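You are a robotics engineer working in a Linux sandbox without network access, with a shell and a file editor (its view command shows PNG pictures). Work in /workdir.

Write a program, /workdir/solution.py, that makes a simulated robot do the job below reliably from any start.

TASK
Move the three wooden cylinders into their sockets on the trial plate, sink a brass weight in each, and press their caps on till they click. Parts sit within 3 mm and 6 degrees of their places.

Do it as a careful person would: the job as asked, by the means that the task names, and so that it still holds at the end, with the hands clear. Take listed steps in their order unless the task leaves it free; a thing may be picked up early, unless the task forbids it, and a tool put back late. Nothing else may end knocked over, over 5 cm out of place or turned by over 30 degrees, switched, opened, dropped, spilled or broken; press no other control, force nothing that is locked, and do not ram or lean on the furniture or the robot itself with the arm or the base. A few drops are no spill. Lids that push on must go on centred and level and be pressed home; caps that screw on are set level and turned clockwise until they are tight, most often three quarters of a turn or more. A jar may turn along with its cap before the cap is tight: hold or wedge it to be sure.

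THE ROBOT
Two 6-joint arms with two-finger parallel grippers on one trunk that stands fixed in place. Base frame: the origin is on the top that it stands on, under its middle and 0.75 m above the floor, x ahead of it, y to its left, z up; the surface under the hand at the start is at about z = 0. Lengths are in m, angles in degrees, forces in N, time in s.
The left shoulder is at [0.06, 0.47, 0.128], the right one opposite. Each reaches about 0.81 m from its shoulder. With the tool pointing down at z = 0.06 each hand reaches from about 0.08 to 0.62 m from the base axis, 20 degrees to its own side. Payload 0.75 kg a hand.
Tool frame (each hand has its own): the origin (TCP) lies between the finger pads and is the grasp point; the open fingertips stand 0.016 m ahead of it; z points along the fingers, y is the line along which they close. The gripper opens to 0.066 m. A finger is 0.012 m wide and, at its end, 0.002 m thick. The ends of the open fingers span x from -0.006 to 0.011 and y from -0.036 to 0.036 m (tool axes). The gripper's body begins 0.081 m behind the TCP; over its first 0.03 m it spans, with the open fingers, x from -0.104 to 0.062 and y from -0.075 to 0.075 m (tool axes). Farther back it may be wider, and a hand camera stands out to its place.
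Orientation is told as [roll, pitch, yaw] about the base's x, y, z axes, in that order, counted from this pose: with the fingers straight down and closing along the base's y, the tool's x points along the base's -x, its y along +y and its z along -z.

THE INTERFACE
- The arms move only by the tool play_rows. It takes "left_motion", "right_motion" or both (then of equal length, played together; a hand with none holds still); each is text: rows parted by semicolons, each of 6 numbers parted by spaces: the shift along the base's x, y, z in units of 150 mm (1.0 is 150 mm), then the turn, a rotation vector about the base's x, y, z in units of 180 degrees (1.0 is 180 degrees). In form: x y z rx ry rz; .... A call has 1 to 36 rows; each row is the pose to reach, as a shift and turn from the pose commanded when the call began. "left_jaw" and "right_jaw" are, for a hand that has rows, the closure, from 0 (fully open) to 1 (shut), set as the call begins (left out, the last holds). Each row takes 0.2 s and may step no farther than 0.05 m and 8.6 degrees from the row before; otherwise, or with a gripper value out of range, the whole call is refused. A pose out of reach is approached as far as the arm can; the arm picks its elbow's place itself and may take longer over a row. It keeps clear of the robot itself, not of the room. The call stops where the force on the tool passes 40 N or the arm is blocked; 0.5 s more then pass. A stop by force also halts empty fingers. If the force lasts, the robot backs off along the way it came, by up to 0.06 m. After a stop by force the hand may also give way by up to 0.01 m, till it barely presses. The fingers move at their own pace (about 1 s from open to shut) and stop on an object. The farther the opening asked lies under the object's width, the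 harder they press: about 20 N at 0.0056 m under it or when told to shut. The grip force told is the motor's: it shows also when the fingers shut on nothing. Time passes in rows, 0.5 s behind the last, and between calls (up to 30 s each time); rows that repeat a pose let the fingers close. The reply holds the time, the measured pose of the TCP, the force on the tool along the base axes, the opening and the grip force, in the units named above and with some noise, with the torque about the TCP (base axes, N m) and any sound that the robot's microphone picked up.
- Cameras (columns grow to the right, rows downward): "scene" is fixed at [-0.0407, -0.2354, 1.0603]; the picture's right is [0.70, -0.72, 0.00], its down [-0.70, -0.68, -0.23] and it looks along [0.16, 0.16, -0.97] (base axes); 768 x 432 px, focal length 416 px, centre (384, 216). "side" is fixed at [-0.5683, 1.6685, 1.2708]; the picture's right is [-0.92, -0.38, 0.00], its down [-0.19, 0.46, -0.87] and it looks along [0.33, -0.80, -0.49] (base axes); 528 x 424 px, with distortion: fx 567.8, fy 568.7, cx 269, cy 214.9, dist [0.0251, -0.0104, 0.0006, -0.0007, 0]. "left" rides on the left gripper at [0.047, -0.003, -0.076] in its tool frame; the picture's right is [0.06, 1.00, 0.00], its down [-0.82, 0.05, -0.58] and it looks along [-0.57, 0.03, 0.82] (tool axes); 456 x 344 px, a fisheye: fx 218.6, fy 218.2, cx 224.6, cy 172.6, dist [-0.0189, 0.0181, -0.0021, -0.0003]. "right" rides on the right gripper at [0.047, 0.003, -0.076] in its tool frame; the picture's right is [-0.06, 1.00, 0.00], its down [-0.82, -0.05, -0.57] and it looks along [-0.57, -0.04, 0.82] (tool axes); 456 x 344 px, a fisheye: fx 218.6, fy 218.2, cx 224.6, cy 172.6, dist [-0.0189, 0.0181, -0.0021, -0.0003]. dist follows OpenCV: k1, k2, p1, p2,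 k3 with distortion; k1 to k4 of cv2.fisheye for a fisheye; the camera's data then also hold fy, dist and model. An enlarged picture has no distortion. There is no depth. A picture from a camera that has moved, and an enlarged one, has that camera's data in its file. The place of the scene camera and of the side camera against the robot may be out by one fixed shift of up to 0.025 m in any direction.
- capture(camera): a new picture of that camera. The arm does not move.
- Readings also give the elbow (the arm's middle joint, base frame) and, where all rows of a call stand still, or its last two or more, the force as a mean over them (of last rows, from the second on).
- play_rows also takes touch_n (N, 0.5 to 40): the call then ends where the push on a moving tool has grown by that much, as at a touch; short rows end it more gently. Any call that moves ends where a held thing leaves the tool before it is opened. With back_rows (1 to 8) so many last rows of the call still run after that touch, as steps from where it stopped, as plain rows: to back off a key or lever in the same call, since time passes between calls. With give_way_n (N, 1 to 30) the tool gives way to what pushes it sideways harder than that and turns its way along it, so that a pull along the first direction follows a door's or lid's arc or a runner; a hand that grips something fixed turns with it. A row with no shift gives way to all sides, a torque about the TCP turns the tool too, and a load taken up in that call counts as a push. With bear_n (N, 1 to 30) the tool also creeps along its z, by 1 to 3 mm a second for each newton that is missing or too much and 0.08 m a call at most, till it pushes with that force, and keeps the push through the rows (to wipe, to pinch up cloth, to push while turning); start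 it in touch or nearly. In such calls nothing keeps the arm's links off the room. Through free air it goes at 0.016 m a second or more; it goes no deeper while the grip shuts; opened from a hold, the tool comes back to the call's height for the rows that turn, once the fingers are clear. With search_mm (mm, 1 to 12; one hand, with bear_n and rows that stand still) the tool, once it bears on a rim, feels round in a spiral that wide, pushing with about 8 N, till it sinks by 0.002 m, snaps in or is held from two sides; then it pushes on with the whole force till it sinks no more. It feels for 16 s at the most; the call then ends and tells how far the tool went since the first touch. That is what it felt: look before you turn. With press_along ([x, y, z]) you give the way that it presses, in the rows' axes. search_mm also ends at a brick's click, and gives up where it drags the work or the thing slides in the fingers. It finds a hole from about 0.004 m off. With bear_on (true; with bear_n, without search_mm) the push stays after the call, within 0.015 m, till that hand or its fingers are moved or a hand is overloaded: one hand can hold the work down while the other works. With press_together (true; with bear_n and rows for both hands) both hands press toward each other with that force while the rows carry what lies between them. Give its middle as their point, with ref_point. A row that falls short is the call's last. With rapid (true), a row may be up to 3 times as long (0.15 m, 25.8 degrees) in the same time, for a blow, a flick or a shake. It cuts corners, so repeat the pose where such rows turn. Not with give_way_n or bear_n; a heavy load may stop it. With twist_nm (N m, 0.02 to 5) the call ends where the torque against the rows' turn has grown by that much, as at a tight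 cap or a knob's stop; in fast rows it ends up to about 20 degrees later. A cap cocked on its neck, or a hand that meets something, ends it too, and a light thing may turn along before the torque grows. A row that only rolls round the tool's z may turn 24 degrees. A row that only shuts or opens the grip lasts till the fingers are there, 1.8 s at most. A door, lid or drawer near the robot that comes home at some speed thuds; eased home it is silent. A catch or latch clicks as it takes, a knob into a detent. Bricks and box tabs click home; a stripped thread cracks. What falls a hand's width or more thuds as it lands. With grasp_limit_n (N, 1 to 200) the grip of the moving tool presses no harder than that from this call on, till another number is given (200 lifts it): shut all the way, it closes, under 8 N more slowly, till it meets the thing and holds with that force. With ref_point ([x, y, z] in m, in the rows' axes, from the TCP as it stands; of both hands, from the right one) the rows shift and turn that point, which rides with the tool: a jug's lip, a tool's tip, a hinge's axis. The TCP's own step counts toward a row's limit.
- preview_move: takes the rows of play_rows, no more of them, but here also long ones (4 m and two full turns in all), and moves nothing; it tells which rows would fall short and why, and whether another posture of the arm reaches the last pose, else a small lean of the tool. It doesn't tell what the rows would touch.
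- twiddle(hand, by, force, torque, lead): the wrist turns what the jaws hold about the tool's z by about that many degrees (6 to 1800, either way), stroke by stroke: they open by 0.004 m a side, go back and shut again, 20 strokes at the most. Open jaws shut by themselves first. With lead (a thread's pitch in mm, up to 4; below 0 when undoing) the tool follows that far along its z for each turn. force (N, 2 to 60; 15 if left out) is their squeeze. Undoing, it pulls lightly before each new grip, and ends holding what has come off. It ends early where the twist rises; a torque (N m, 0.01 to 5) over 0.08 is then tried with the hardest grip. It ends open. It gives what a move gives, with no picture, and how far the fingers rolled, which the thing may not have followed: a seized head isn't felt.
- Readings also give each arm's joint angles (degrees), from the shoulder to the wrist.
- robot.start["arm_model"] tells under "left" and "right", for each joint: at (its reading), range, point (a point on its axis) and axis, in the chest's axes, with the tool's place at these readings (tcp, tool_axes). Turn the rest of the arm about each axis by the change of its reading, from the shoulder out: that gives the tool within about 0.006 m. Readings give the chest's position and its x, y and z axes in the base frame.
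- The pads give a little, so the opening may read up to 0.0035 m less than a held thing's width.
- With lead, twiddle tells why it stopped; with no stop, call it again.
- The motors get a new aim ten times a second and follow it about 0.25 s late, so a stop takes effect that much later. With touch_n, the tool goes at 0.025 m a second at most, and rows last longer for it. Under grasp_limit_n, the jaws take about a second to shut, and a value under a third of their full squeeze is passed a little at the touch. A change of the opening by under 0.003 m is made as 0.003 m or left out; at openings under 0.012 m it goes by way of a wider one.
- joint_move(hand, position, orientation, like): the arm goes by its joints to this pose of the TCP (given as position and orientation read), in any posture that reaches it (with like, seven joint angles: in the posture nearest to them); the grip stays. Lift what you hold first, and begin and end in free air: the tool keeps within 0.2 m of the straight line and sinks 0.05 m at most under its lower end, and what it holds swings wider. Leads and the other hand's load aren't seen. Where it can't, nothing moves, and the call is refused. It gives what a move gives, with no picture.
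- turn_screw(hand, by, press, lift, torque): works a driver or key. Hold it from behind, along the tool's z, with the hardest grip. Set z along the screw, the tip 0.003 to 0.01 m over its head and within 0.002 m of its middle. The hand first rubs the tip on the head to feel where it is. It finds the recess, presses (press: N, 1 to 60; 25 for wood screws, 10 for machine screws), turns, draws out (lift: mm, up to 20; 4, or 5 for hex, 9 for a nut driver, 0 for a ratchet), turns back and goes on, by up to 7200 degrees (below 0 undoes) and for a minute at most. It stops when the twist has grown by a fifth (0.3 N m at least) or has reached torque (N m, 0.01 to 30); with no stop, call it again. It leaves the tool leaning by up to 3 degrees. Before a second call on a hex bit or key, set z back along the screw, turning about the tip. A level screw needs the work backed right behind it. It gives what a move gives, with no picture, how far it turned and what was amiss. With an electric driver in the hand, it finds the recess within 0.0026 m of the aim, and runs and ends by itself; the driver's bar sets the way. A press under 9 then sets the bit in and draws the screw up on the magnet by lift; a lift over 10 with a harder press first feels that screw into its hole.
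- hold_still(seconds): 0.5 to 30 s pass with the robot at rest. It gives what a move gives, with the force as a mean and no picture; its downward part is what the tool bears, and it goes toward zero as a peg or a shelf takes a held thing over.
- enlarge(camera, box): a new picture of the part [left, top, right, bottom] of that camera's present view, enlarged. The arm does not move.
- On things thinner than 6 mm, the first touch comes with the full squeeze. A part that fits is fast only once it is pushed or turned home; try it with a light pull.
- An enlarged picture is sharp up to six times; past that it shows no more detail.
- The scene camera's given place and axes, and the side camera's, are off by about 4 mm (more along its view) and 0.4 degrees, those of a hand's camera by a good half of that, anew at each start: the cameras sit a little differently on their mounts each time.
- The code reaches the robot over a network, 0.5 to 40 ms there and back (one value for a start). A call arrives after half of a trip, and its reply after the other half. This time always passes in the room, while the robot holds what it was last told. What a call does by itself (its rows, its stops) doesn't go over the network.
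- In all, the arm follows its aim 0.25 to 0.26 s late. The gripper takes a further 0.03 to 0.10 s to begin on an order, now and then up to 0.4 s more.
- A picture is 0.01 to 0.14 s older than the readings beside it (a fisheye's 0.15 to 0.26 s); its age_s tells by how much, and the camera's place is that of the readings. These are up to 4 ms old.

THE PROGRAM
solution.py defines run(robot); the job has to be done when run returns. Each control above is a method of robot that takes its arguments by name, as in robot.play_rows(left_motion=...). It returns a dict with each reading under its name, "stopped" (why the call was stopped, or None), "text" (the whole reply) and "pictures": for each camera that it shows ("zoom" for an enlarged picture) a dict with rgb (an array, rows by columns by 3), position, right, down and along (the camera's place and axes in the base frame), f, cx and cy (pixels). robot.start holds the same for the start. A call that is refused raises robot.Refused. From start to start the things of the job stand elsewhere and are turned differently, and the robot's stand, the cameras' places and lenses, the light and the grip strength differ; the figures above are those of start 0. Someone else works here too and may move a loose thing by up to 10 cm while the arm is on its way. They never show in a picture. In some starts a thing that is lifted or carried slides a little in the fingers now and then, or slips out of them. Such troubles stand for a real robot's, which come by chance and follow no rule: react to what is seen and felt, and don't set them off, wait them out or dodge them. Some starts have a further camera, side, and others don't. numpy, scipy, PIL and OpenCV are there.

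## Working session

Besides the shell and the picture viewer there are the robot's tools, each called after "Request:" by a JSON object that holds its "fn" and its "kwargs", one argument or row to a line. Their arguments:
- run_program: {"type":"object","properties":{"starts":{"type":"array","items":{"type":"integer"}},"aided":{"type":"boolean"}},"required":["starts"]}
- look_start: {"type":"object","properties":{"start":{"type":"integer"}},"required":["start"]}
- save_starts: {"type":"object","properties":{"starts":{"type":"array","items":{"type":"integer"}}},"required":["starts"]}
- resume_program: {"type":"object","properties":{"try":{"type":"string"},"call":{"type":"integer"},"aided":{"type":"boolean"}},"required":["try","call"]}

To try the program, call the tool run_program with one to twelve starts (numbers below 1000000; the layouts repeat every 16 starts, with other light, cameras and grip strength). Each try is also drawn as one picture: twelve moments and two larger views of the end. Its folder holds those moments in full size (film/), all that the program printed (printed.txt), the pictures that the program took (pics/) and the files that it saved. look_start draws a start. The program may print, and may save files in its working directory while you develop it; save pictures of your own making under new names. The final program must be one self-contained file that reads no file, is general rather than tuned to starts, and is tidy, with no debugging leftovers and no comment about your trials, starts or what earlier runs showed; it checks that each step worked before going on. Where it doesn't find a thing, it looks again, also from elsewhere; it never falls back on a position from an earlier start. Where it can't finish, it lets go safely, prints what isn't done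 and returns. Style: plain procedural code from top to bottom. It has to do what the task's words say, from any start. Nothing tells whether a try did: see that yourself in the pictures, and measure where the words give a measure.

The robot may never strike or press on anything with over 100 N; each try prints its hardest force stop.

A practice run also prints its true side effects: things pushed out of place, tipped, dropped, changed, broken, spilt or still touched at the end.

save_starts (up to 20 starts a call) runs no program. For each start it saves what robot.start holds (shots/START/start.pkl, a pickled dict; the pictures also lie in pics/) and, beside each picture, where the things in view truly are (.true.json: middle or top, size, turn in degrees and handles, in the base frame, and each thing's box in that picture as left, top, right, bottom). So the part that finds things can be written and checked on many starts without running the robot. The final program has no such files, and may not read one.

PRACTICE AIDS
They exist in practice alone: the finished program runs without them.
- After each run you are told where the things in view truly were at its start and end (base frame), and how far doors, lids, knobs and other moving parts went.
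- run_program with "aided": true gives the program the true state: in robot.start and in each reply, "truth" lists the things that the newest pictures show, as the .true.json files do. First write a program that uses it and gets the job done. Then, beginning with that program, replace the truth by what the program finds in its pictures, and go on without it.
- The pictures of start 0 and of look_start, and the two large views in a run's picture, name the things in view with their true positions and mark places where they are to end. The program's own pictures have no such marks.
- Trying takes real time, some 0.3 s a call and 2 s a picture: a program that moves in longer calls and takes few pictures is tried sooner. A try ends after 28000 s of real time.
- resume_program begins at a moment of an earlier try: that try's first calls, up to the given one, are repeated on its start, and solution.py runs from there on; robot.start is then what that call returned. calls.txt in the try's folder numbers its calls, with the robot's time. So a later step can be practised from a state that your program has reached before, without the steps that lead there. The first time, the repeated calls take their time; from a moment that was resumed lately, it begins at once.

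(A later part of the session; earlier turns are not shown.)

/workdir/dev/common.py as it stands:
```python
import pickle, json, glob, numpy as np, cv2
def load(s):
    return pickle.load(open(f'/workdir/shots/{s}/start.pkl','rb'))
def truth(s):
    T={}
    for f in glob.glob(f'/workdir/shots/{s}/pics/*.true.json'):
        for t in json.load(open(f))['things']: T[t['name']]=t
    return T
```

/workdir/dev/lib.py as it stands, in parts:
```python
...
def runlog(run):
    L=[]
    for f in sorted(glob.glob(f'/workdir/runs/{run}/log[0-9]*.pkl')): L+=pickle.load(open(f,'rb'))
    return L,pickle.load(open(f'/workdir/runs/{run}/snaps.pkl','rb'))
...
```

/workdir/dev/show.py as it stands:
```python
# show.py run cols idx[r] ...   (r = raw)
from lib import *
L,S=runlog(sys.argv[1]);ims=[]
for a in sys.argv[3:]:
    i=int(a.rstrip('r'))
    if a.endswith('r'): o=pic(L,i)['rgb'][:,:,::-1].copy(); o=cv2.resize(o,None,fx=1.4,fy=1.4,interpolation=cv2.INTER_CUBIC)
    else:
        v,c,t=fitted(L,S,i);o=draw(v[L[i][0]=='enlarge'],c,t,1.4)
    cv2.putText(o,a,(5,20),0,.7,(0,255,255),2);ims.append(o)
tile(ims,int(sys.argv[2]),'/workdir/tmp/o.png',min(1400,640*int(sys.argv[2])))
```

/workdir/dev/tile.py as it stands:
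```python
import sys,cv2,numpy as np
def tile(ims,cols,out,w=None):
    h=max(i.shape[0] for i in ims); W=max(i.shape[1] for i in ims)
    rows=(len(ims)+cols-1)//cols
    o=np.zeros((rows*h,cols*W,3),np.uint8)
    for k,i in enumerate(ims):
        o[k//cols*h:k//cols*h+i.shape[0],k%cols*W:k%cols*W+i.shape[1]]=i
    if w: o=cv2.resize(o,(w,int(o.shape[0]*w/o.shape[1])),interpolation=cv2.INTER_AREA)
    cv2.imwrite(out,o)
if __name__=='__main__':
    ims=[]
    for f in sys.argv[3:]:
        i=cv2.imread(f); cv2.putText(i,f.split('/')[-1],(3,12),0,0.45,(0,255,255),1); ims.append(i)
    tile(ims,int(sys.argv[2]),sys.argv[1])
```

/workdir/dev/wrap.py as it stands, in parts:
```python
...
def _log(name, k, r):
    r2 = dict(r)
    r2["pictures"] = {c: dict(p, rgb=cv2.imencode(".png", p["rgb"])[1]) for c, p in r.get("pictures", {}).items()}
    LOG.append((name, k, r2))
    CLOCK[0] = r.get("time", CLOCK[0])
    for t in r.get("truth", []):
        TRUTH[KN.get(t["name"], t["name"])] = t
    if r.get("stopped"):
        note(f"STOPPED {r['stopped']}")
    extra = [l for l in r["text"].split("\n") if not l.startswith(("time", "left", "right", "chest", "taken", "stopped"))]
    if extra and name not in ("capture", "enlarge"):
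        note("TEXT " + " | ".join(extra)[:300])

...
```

```bash
cd /workdir; awk '/== small weight/{p=1} p' runs/011_start12/notes.txt | grep -v "travel\|pick off" | sed 's/ p:[^ ]*//' | cut -c1-175 | awk '/== medium weight/{p=1} /== large weight/{p=0} !p' | grep -v "look.*[0-9]$" | head -90
```

```text
[190 187s] == small weight right tilt 10 merit 30 spot None
[202 202s]   opening 0.0168 for 0.0178
[204 204s]    look 1 d [ 0.1 -0.1 -1.4] [-0.2  0.1  0.1] t2:1.00/18 w2:0.92/72 grip [ 0.7 -0.1  7.2] [-12.4   0.2]
[206 206s]    look 3 d [-0.6  0.2 -0.4] [0.2 0.4 0.8] t2:0.97/78 t1:0.70/23 w2:0.80/70 w1:1.00/28 w0:0.94/17 c2:0.80/17 grip [-2.  -0.7 10.7] [-16.   -0.1]
[206 206s]   place off [ 1.7  2.1 19. ] lean 3.9
[211 209s]    look 1 d [ 0.   1.3 -0.1] [ 0.  -0.1  0.3] t2:0.88/84 t1:0.81/21 w2:0.57/70 w1:1.00/32 w0:0.94/16 c2:0.83/19 grip [-2.6 -0.7 11.4] [-16.7   0. ]
[211 209s]   place off [-0.1  2.3  0.9] lean 1.0
[215 211s]    look 1 d [-0.4 -0.1 -0.4] [-0.   0.1  0. ] t2:0.91/86 t1:0.86/22 w2:0.56/71 w1:1.00/33 w0:0.86/14 c2:1.00/19 grip [-2.5 -0.6 11.2] [-16.5  -0. ]
[215 211s]   place off [-0.9  0.2  3.2] lean 0.4
[227 221s]   lower True [-0.1 -0.5 -5.1] lead [-0.08  0.94 -0.23 -0.14  0.19  0.25]
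[230 223s]    look 1 d [-0.2  0.7  0.8] [-0.1 -0.1  0.2] t2:0.47/96 t1:0.64/11 w2:0.60/45 w1:1.00/41 w0:0.94/33 c2:1.00/8 grip [-3.  -0.6 11.8] [-16.   -0.2]
[230 223s]   seated off [-3.4 -4.2 -0.9]
[279 264s] == large weight left tilt 5 merit 29 spot None
[293 282s]   opening 0.0297 for 0.0302
[295 283s]    look 1 d [ 0.7  0.9 -2.2] [ 0.5 -0.1  0.1] t0:1.00/8 t2:0.67/3 t1:1.00/12 w0:0.92/106 grip [-0.3  0.   6.7] [-8.8 -0.5]
[297 287s]    look 2 d [ 2.5  0.4 -0.2] [-0.3  0.1  0.7] t0:0.93/114 t2:1.00/5 t1:0.69/32 w0:0.68/104 c0:1.00/38 grip [-0.5  0.1  6.9] [-9.4 -1. ]
[297 287s]   place off [ 6.7  0.8 25.5] lean 0.5
[305 292s]    look 1 d [-1.5 -0.5 -1.5] [ 0.2  0.1 -0.3] t0:0.88/111 t1:1.00/16 w0:0.59/103 c0:1.00/39 grip [-0.7  0.1  7.2] [-9.5  0. ]
[305 292s]   place off [-3.3 -0.8  2.7] lean 1.5
[310 294s]    look 1 d [-0.2 -0.5 -0.3] [-0. -0. -0.] t0:0.91/123 t2:0.00/1 t1:0.78/18 w0:0.59/103 c0:1.00/39 grip [-0.8  0.1  7.2] [-9.6 -0.2]
[310 294s]   place off [0.3 0.4 3.1] lean 0.6
[325 307s]   lower True [-0.3  0.5 -6.8] lead [-0.01  0.93 -0.28 -0.07  0.05 -0.23]
[328 308s]    look 1 d [ 0.  -0.4  0.3] [ 0.2  0.2 -0.1] t0:0.75/120 t1:0.97/29 w0:0.78/78 c0:1.00/40 grip [-1.   0.2  7.6] [-7.1 -0.2]
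[328 308s]   seated off [-1.7  3.6  0. ]
[333 312s] == small cap right tilt 5 merit 28 spot None
[347 330s]   opening 0.0359 for 0.037
[349 332s]    look 1 d [ 0.1 -0.4 -1.8] [-0.2  0.1 -0. ] c2:0.77/139 grip [ 2.5 -0.   6.5] [-5.   1.5]
[351 335s]    look 4 d [3.5 0.2 0.5] [ 0.4 -0.3 -0.3] t2:0.75/69 t1:0.71/14 w2:0.83/6 c2:0.61/138 grip [2.6 0.  6.1] [-4.3  0.5]
[351 335s]   place off [ 7.3  2.1 43.7] lean 1.3
[355 337s]    look 1 d [-1.4  0.4 -1.2] [-0.1  0.1  0.3] t2:0.88/26 t1:0.91/35 c2:0.63/138 grip [2.5 0.1 6.2] [-4.6  0.6]
[355 337s]   place off [-3.8 -0.6  3.8] lean 0.4
[360 340s]    look 1 d [-0.6  0.   0.3] [-0.1  0.1  0.1] t2:0.93/30 t1:0.84/32 c2:0.59/138 grip [2.4 0.1 6.3] [-4.6  0.6]
[360 340s]   place off [-0.1  0.7  3.9] lean 0.3
[366 346s]   lower True [-0.7 -0.7 -5. ] lead [-0.02  0.75 -0.01 -0.09  0.05 -0.05]
[369 347s]    look 1 d [-0.2 -0.1 -0.4] [-0.  -0.1  0.1] t2:0.91/32 t1:0.86/36 c2:0.55/138 grip [2.5 0.2 6.2] [-4.4  1. ]
[369 347s]   seated off [-0.1 -0.6 -0.5]
[370 348s]   push 4: [-0.4  0.2  0.2] F [5.0, 6.9, 7.1] lead [ 0.26  0.71  0.41 -0.52  0.42  0.49]
[371 349s]   push 8: [-0.7 -1.1 -0.2] F [-0.5, 0.4, 8.7] lead [ 0.17  1.46  0.71 -0.32  0.19  0.37]
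[372 350s] TEXT heard: snap
[372 350s]   push 12: [-0.6  0.1 -1.5] F [2.2, 1.4, 15.5] lead [ 0.09  2.19  0.85 -0.31  0.44  0.41]
[373 351s]   push 16: [-0.1  0.2 -1.8] F [-0.2, 0.7, 21.4] lead [ 0.08  2.93  1.17 -0.36  0.56  0.37]
[374 352s]   push 20: [-0.  -0.2 -5.2] F [-0.7, 1.6, 23.8] lead [ 0.13  3.23  1.53 -0.45  0.58  0.53]
[375 353s]   push 24: [ -0.5  -0.7 -11.8] F [1.7, 1.6, 25.0] lead [ 0.04  3.23  1.72 -0.24  0.7   0.46]
[376 354s]   push 28: [ -4.1  -4.7 -29.7] F [3.2, 5.0, 16.6] lead [-0.01  2.17  1.22 -0.28  0.59  0.23]
[377 355s]   push 32: [ -3.6  -3.7 -32.7] F [1.1, 2.0, 25.4] lead [-0.09  2.69  1.29 -0.32 -0.23  0.24]
[379 355s]    look 1 d [ 0.3 -0.4  0.4] [ 0.  -0.1 -0. ] t2:0.08/196 t1:0.47/40 w2:0.00/42 c2:0.27/85 grip [2.5 0.2 6.2] [-4.4  1. ]
[385 360s] == medium cap left tilt 20 merit 28 spot None
[403 380s]   opening 0.0435 for 0.045
[405 382s]    look 2 d [ 0.6  0.7 -1. ] [ 0.2 -0.1  0.1] t0:1.00/1 c1:0.61/153 grip [ 2.3 -0.1  7.1] [-20.2  -0.6]
[407 386s]    look 7 d [6.  0.7 4.1] [-1.5 -0.6  1.9] t2:0.80/15 t1:0.78/109 w1:0.64/11 c0:1.00/29 c2:1.00/11 c1:0.64/153 grip [2.5 0.  7. ] [-20.    0.1]
[407 386s]   place off [13.1 -3.1 29.1] lean 1.2
[412 389s]    look 1 d [-1.7 -2.1 -1.7] [ 0.5  0.1 -0.5] t0:0.89/9 t1:0.96/49 c0:1.00/48 c2:0.88/26 c1:0.56/155 grip [1.6 0.2 8.5] [-25.   -0.1]
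[412 389s]   place off [-2.1 -1.2 -1.4] lean 5.8
[417 392s]    look 1 d [-0.7 -0.8 -0.3] [ 0.1  0.2 -0.1] t0:0.93/14 t2:0.86/7 t1:0.83/59 c0:1.00/48 c1:0.65/156 grip [2.1 0.1 6.4] [-23.5   0.1]
[417 392s]   place off [-0.7  0.3  6.2] lean 1.6
[429 402s]   lower True [ 0.2  1.2 -5. ] lead [-0.05  1.   -0.53  0.33  0.24 -0.45]
[432 404s]    look 1 d [ 0.2 -0.   0.3] [ 0.3 -0.  -0.1] t0:0.95/21 t2:0.50/10 t1:0.95/55 c0:1.00/43 c2:1.00/19 c1:0.65/153 grip [2.2 0.4 7.1] [-20.3   2. ]
[432 404s]   seated off [-0.8  1.4 -1.8]
[433 405s] TEXT heard: snap
[433 405s]   push 4: [-0.4  0.   0.3] F [-2.4, 7.2, 8.4] lead [-0.25  2.23  0.2   0.27  0.91 -0.65]
[434 406s]   push 8: [ 0.1 -1.2  0.1] F [-1.2, 4.0, 14.5] lead [-0.26  3.15  0.62  0.51  1.4  -0.69]
[435 407s]   push 12: [ 0.3 -1.4 -0.1] F [-1.1, 2.9, 21.2] lead [-0.26  4.08  1.11  0.65  1.9  -0.57]
[436 408s]   push 16: [ 0.4 -1.3 -0.2] F [-0.4, 1.5, 27.7] lead [-0.2   5.1   1.48  0.63  2.52 -0.34]
[437 409s]   push 20: [ 0.6 -0.7 -0.6] F [1.5, -0.8, 33.8] lead [-0.21  6.05  1.95  0.64  2.9  -0.39]
[438 410s]   push 24: [ -2.6   6.4 -32.5] F [7.8, -13.8, 31.6] lead [-0.17  4.3   1.83  0.28  1.88 -0.3 ]
[439 411s]   push 28: [ -1.6   4.8 -32.9] F [2.0, -2.8, 38.3] lead [-0.18  5.26  2.1   0.04  1.2  -0.18]
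[440 412s] STOPPED stopped in row 2 (left hand): the force on the tool passed its limit at 40 N (the readings are from after the stop); the commanded pose is now the measured 
[440 412s] TEXT stops so far: 1, the hardest at 40 N
[440 412s]   push 32: [ -1.2   3.7 -32.5] F [-2.5, 4.5, -0.4] lead [ 0.49  1.08 -0.94 -1.66  1.65  1.17]
[442 412s]    look 1 d [ 0.3 -0.5  0.4] [-0.2 -0.1 -0. ] t0:1.00/22 t1:0.25/237 w1:0.00/33 c0:1.00/42 c2:0.11/44 c1:0.65/63 grip [-4.1 -0.5  8.1] [-21.5   1.1]
[443 413s] TEXT stops so far: 1, the hardest at 40 N
[444 414s] TEXT stops so far: 1, the hardest at 40 N
[445 415s] TEXT stops so far: 1, the hardest at 40 N
[446 417s] TEXT stops so far: 1, the hardest at 40 N
[448 417s] == large cap left tilt 30 merit 26 spot None
[449 418s] TEXT stops so far: 1, the hardest at 40 N
[450 419s] TEXT stops so far: 1, the hardest at 40 N
[451 422s] TEXT stops so far: 1, the hardest at 40 N
[453 423s] TEXT stops so far: 1, the hardest at 40 N
[455 425s] TEXT stops so far: 1, the hardest at 40 N
[457 426s] TEXT stops so far: 1, the hardest at 40 N
[458 427s] TEXT stops so far: 1, the hardest at 40 N
[459 427s] TEXT stops so far: 1, the hardest at 40 N
[460 428s] TEXT stops so far: 1, the hardest at 40 N
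[461 429s] TEXT stops so far: 1, the hardest at 40 N
[462 430s] TEXT stops so far: 1, the hardest at 40 N
[463 430s] TEXT stops so far: 1, the hardest at 40 N
[464 431s] TEXT stops so far: 1, the hardest at 40 N
[465 432s] TEXT stops so far: 1, the hardest at 40 N
[466 432s] TEXT stops so far: 1, the hardest at 40 N
```

View /workdir/runs/011_start12/film.png

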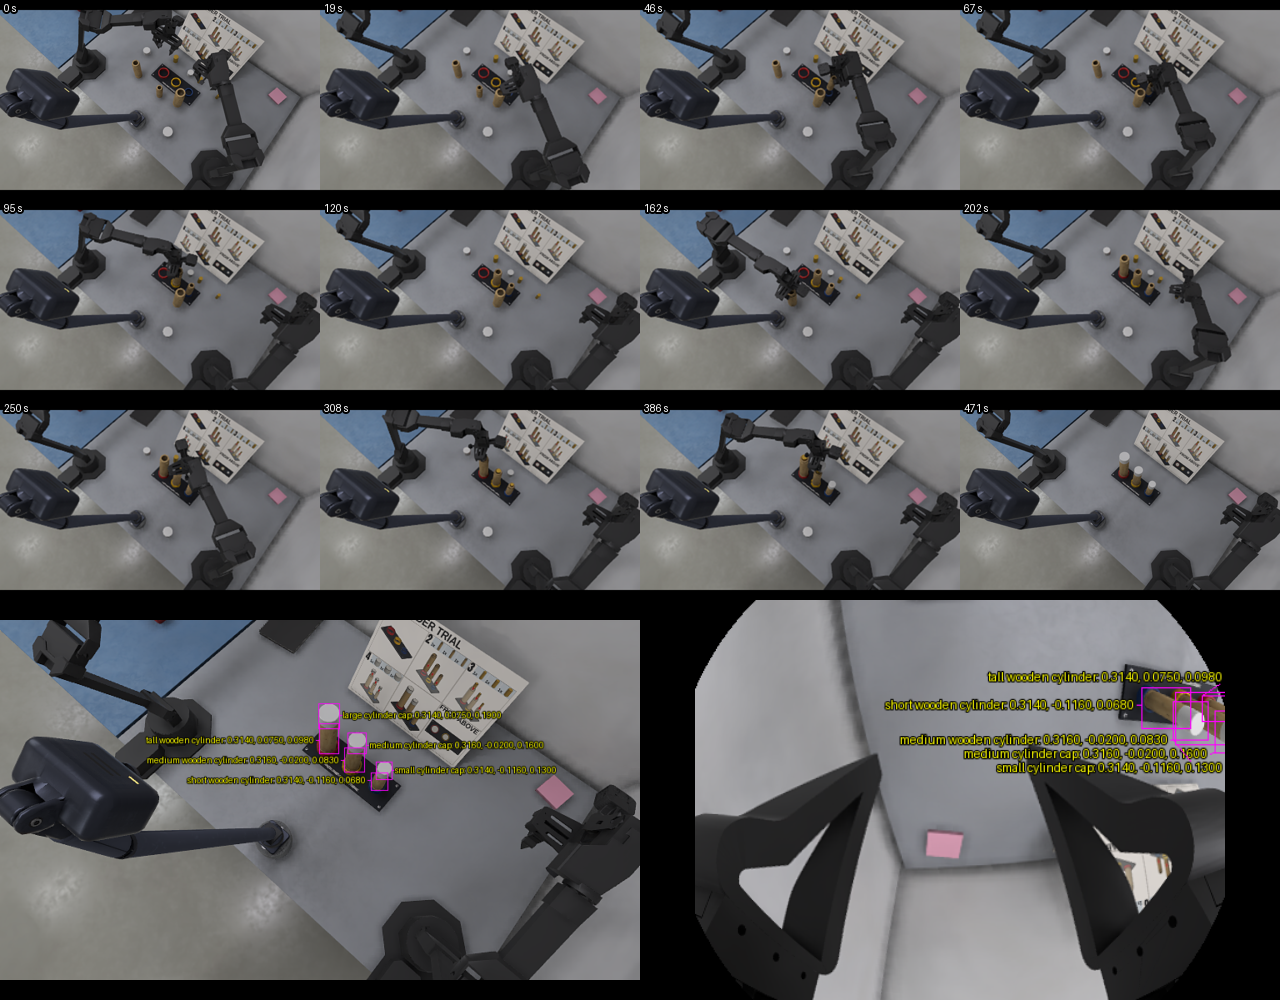

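```bash
cd /workdir && sed -i 's/"taken", "stopped"))/"taken", "stopped", "stops so far", "hardest press"))/' dev/wrap.py; cat > n.sh <<'EOF'
#!/bin/bash
# n.sh run from to : notes between call numbers, short
awk -v a=$2 -v b=$3 '{if ($0 ~ /^\[/) {n=substr($1,2)+0}} n>=a && n<=b' /workdir/runs/$1/notes.txt | grep -v "stops so far" | sed -E 's/ +/ /g' | cut -c1-${4:-190}
EOF
chmod +x n.sh; grep -h "== \|snap\|refound\|STOPPED" runs/011_start{3,15,6}/notes.txt | cut -c1-90 | tr '\n' ' '; echo; ./n.sh 011_start7 258 268 | head -8;  grep -E "spot w|map" runs/011_start7/notes.txt; ./n.sh 011_start6 325 349 | head -20
```

```text
[21 21s] == small cylinder left tilt 10 merit 18 spot [0.14 0.   0.  ] [58 53s] == small cylinder right tilt 10 merit 30 spot None [104 96s] == medium cylinder right tilt 10 merit 30 spot None [159 138s] == large cylinder right tilt 10 merit 18 spot [0.14 0.   0.  ] [201 176s] == large cylinder left tilt 10 merit 30 spot None [242 216s] == small weight right tilt 5 merit 26 spot None [285 255s] == medium weight right tilt 15 merit 29 spot None [335 294s] == large weight left tilt 10 merit 30 spot None [377 333s] == small cap right tilt 10 merit 29 spot None [512 444s] STOPPED stopped in row 2 (right hand): the force on the tool passed its limit a [520 449s] == medium cap left tilt 20 merit 28 spot None [567 493s] TEXT heard: snap | stops so far: 1, the hardest at 40 N [581 505s] == large cap right tilt 10 merit 17 spot [0.19 0.   0.  ] [611 539s] == large cap left tilt 10 merit 30 spot None [663 587s] TEXT heard: snap | stops so far: 1, the hardest at 40 N [669 593s] STOPPED stopped in row 2 (left hand): the force on the tool passed its limit at [25 23s] == small cylinder left tilt 30 merit 25 spot None [109 92s] == medium cylinder right tilt 10 merit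 30 spot None [166 143s] == large cylinder right tilt 20 merit 27 spot None [230 199s] == small weight right tilt 10 merit 29 spot None [274 237s] == medium weight right tilt 0 merit 27 spot None [331 288s] == large weight left tilt 10 merit 30 spot None [373 329s] == small cap right tilt 10 merit 29 spot None [425 378s] TEXT heard: snap [439 388s] == medium cap left tilt 10 merit 30 spot None [480 428s] TEXT heard: snap [494 439s] == large cap right tilt 20 merit 28 spot None [537 486s] TEXT heard: snap [21 23s] == small cylinder right tilt 20 merit 28 spot None [73 71s] == medium cylinder left tilt 20 merit 28 spot None [130 122s] == large cylinder left tilt 10 merit 30 spot None [289 244s] == small weight right tilt 10 merit 30 spot None [331 282s] == medium weight right tilt 10 merit 28 spot None [345 298s] STOPPED stopped in row 6 (right hand): the held thing left the tool; the comman 
[258 228s] look 1 d [-0.3 0. 0.4] [ 0.1 -0. 0. ] p:0.95/149 t1:0.93/42 t0:0.81/269 c1:1.00/25 grip [2.9 0.1 6.1] [-20.1 0.3]
[258 228s] seated off [ 0.2 -0. 0.7]
[263 232s] look 2 d [-0.2 -0.6 -0.1] [-0.1 -0.2 0.1] p:0.96/116 t1:0.97/67 t0:0.97/183 t2:0.94/17 c0:0.00/4 c2:1.00/15 c1:1.00/34
[263 232s] == small weight right tilt 10 merit 30 spot None
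[263 232s] travel left to [0.28 0.47 0.32] room 21
[266 238s] travel right to [0.145 0.031 0.098] room 32
[268 242s] look 10 d [ 0.1 -3.3 -2.2] [ 0.2 -0.7 -0.2] p:0.98/88 t1:0.60/10 w2:0.47/45 w0:1.00/48
[268 242s] Traceback (most recent call last):
[8 6s] spot weight [0.141 0.028] [0.93 1.   0.97] [0.23, 0.5, 0.64]
[9 6s] spot weight [0.234 0.163] [0.99 1.   0.81] [0.48, 0.42, 0.42]
[10 6s] spot weight [ 0.27  -0.326] [0.   0.43 0.96] [None, 0.33, 0.9]
[11 6s] spot weight [0.174 0.361] [0.46 0.52 0.28] [None, None, None]
[12 6s] spot weight [0.462 0.235] [0.3  0.46 0.45] [None, None, None]
[13 6s] spot weight [ 0.513 -0.035] [0.23 0.38 0.42] [None, None, None]
[20 12s] spot weight [ 0.27  -0.329] [0.03 0.35 0.91] [None, 0.46, 1.0]
[21 12s] spot weight [0.234 0.16 ] [0.74 0.04 0.02] [0.53, 0.45, 0.35]
[22 12s] spot weight [ 0.276 -0.362] [0.2  0.51 0.46] [None, 0.46, 0.55]
[23 12s] spot weight [ 0.267 -0.293] [0.12 0.34 0.49] [None, 0.44, 1.0]
[25 12s] spot weight [0.234 0.169] [0.41 0.86 1.  ] [None, 0.33, 0.35]
[26 12s] spot weight [ 0.273 -0.329] [0.01 0.44 0.93] [None, 0.33, 0.9]
[27 12s] spot weight [0.174 0.361] [0.36 0.5  0.32] [None, None, None]
[28 12s] spot weight [ 0.522 -0.035] [0.2  0.34 0.42] [None, None, None]
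[33 20s] spot weight [0.234 0.16 ] [0.86 1.   0.96] [0.95, 0.47, 0.43]
[34 20s] spot weight [ 0.27  -0.326] [0.   0.22 0.9 ] [None, 0.33, 0.97]
[36 20s] spot weight [0.177 0.358] [0.56 0.5  0.26] [None, None, None]
[37 20s] spot weight [ 0.516 -0.035] [0.25 0.39 0.41] [None, None, None]
[38 24s] map t1[-6. -8.] t0[-10.  -7.] t2[-5. -7.] w2[-135.  348.] c0[-8. -8.] c2[-8. -6.] c1[-6. -8.] w0[-1. -9.] missing [('weight', 1)]
[326 278s] look 1 d [ 0.3 0.6 -0.1] [-0.1 0.2 0.1] p:0.88/146 t2:0.57/98 t1:0.69/16 w2:0.69/39 w0:1.00/24 c0:1.00/70 grip [-1.7 -0.3 13. ] [-16.3 0.1]
[326 278s] seated off [-3.4 -5.4 1.5]
[331 282s] look 1 d [ 0.1 0.3 -0.6] [ 0. -0. -0.1] p:0.96/188 t0:0.50/4 t2:0.71/96 t1:0.94/51 w2:0.07/15 w0:1.00/34 c0:1.00/59
[331 282s] == medium weight right tilt 10 merit 28 spot None
[333 284s] travel right to [ 0.152 -0.311 0.098] room 31
[335 288s] look 7 d [ 1.6 -0.5 4.8] [-0.6 -0.4 -0.2] p:1.00/42 w1:0.98/42
[335 288s] pick off [ -4.2 1.3 -62.9 1.5 0.6 0.6]
[338 291s] look 2 d [-0.7 -1.2 -2. ] [-0.1 -0.1 0. ] p:1.00/18 w1:0.98/60
[338 291s] pick off [ -0.6 1.7 -27.5 -0.2 0.4 -0.1]
[340 293s] look 1 d [ 0.5 -0.1 0.5] [ 0.1 -0.1 -0. ] p:1.00/4 w1:1.00/94
[340 293s] pick off [ 1.4 0.9 0.4 0. -0.2 0.1]
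[344 296s] opening 0.023 for 0.0238
[345 298s] STOPPED stopped in row 6 (right hand): the held thing left the tool; the commanded pose is now the measured one
[347 300s] travel right to [ 0.152 -0.31 0.098] room 30
[349 302s] look 2 d [-1.7 1.6 0. ] [0.1 0.1 0. ] p:0.94/66 t2:1.00/6 w1:0.06/50
[349 302s] Traceback (most recent call last):
 File "solution.py", line 1320, in run
 _run(proxy)
 ~~~~^^^^^^^
 File "solution.py", line 1251, in run
```

```bash
cd /workdir/dev && python show.py 011_start12 3 215 310 360 417 230 369; python -c "
from lib import *
L,S=runlog('011_start12')
for i in (204,206,210,214,229,232,234,235):
    print(i,L[i][0],[ (t['name'][:12],t['centre'],t['tilt'],t['foot_top_z']) for t in L[i][2]['truth'] if t['name'] in('small brass weight','short wooden cylinder')])
L,S=runlog('011_start6')
for i in range(340,350):
    print(i,L[i][0],L[i][2].get('right_opening'),L[i][2].get('right_grasp_force'),[ (t['centre'],t['tilt'],t['foot_top_z']) for t in L[i][2]['truth'] if t['name'] in('medium brass weight',)])
"
```

```text
204 capture [('short wooden', [0.314, -0.115, 0.068], 0, [0.008, 0.128]), ('small brass ', [0.405, -0.257, 0.075], 0, [0.049, 0.101])]
206 capture [('short wooden', [0.314, -0.115, 0.068], 0, [0.008, 0.128]), ('small brass ', [0.313, -0.114, 0.177], 3, [0.151, 0.203])]
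210 capture [('short wooden', [0.314, -0.115, 0.068], 0, [0.008, 0.128]), ('small brass ', [0.31, -0.117, 0.159], 6, [0.133, 0.186])]
214 capture [('short wooden', [0.314, -0.115, 0.068], 0, [0.008, 0.128]), ('small brass ', [0.309, -0.12, 0.162], 7, [0.135, 0.188])]
229 capture [('short wooden', [0.312, -0.117, 0.069], 3, [0.008, 0.13]), ('small brass ', [0.309, -0.12, 0.13], 7, [0.104, 0.157])]
232 play_rows [('short wooden', [0.315, -0.115, 0.068], 0, [0.008, 0.128]), ('small brass ', [0.314, -0.116, 0.116], 0, [0.09, 0.141])]
234 capture [('short wooden', [0.315, -0.115, 0.068], 0, [0.008, 0.128]), ('small brass ', [0.314, -0.116, 0.116], 0, [0.09, 0.141])]
235 enlarge [('short wooden', [0.315, -0.115, 0.068], 0, [0.008, 0.128]), ('small brass ', [0.314, -0.116, 0.116], 0, [0.09, 0.141])]
340 capture None None [([0.158, -0.306, 0.026], 0, [0.0, 0.051])]
341 play_rows 0.0459 0.1 [([0.158, -0.306, 0.026], 0, [0.0, 0.051])]
342 play_rows 0.0459 0.0 [([0.158, -0.306, 0.026], 0, [0.0, 0.051])]
343 play_rows 0.023 25.2 [([0.158, -0.305, 0.026], 0, [0.0, 0.051])]
344 play_rows 0.023 24.8 [([0.158, -0.305, 0.026], 0, [0.0, 0.051])]
345 play_rows 0.0 18.3 [([0.181, -0.334, 0.012], 90, [-0.002, 0.026])]
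346 play_rows 0.0456 0.1 [([0.181, -0.334, 0.012], 90, [-0.002, 0.026])]
347 play_rows 0.0456 0.1 [([0.181, -0.334, 0.012], 90, [-0.002, 0.026])]
348 play_rows 0.0456 0.0 [([0.181, -0.334, 0.012], 90, [-0.002, 0.026])]
349 capture None None [([0.181, -0.334, 0.012], 90, [-0.002, 0.026])]
```

View /workdir/tmp/o.png

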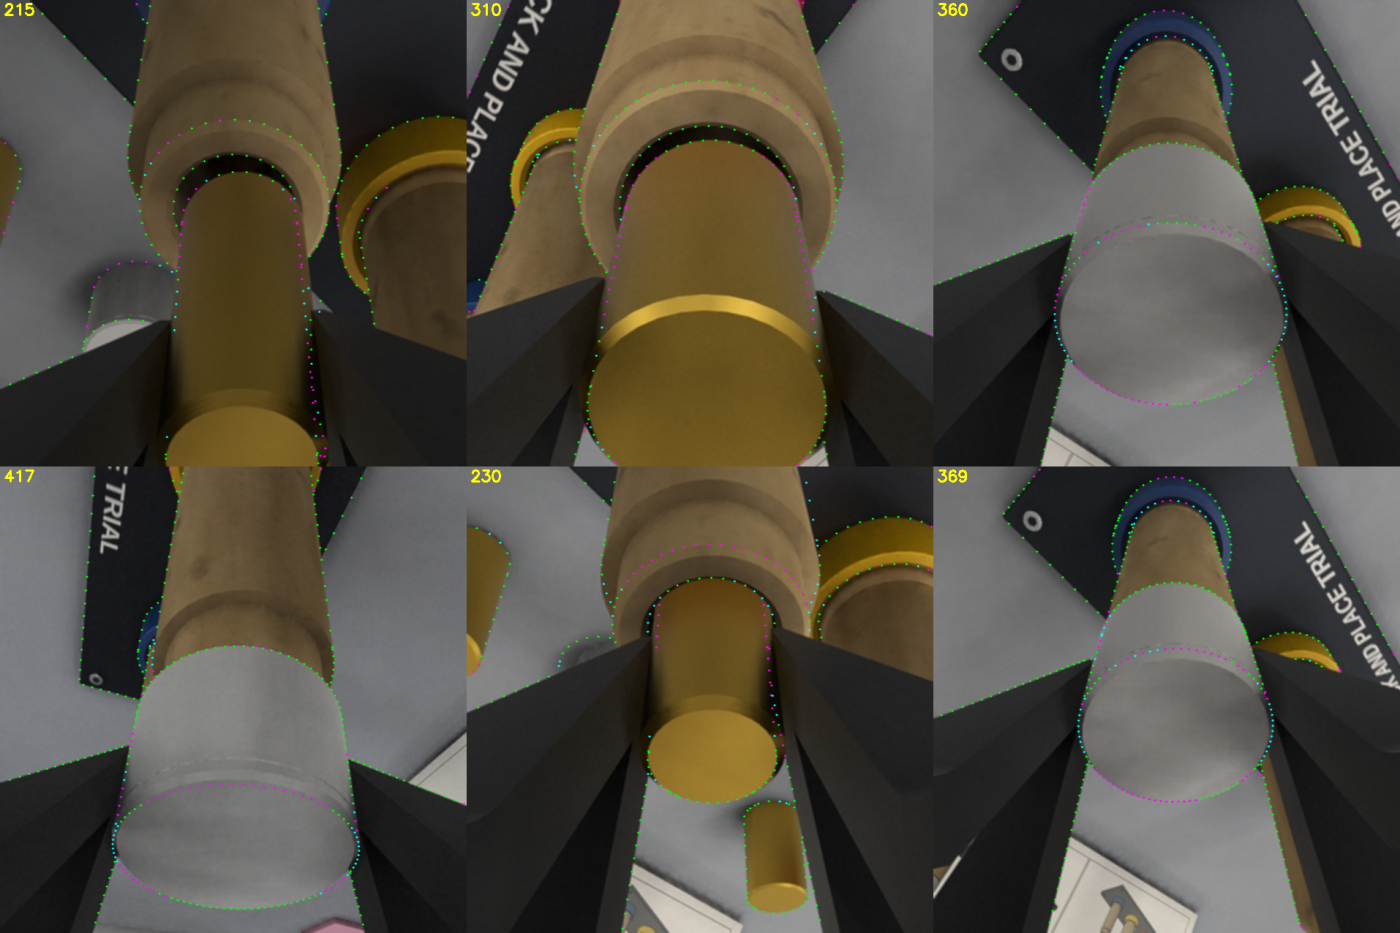

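```bash
cd /workdir && ls && wc -l src/*.py dev/*.py && cat build.sh n.sh
```

```text
build.sh
dev
n.sh
pics
runs
shots
solution.py
src
start0
tmp
    95 src/10_head.py
   144 src/20_models.py
   220 src/30_pictures.py
   108 src/40_finding.py
   185 src/50_arms.py
   132 src/60_planning.py
   100 src/65_choosing.py
   162 src/70_looking.py
   108 src/80_job.py
    58 dev/base0.py
    19 dev/col.py
     8 dev/common.py
    50 dev/dimfit.py
    91 dev/dims.py
    27 dev/exp1.py
    24 dev/exp2.py
    12 dev/exp3.py
    37 dev/fing.py
    10 dev/layouts.py
    39 dev/lib.py
     9 dev/relook.py
    10 dev/show.py
    15 dev/t1.py
    12 dev/t10.py
    19 dev/t2.py
    16 dev/t3.py
    17 dev/t4.py
    23 dev/t5.py
    15 dev/t6.py
     5 dev/t7.py
     8 dev/t8.py
    15 dev/t9.py
    14 dev/tile.py
    75 dev/wrap.py
  1882 total
#!/bin/bash
# ./build.sh dev|final
cd /workdir
if [ "$1" = final ]; then cat src/*.py | grep -v '#DEV$' > solution.py; else cat src/*.py dev/wrap.py $2 > solution.py; fi
python -c "import ast;ast.parse(open('solution.py').read())" && wc -l solution.py
#!/bin/bash
# n.sh run from to : notes between call numbers, short
awk -v a=$2 -v b=$3 '{if ($0 ~ /^\[/) {n=substr($1,2)+0}} n>=a && n<=b' /workdir/runs/$1/notes.txt | grep -v "stops so far" | sed -E 's/ +/ /g' | cut -c1-${4:-190}
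```

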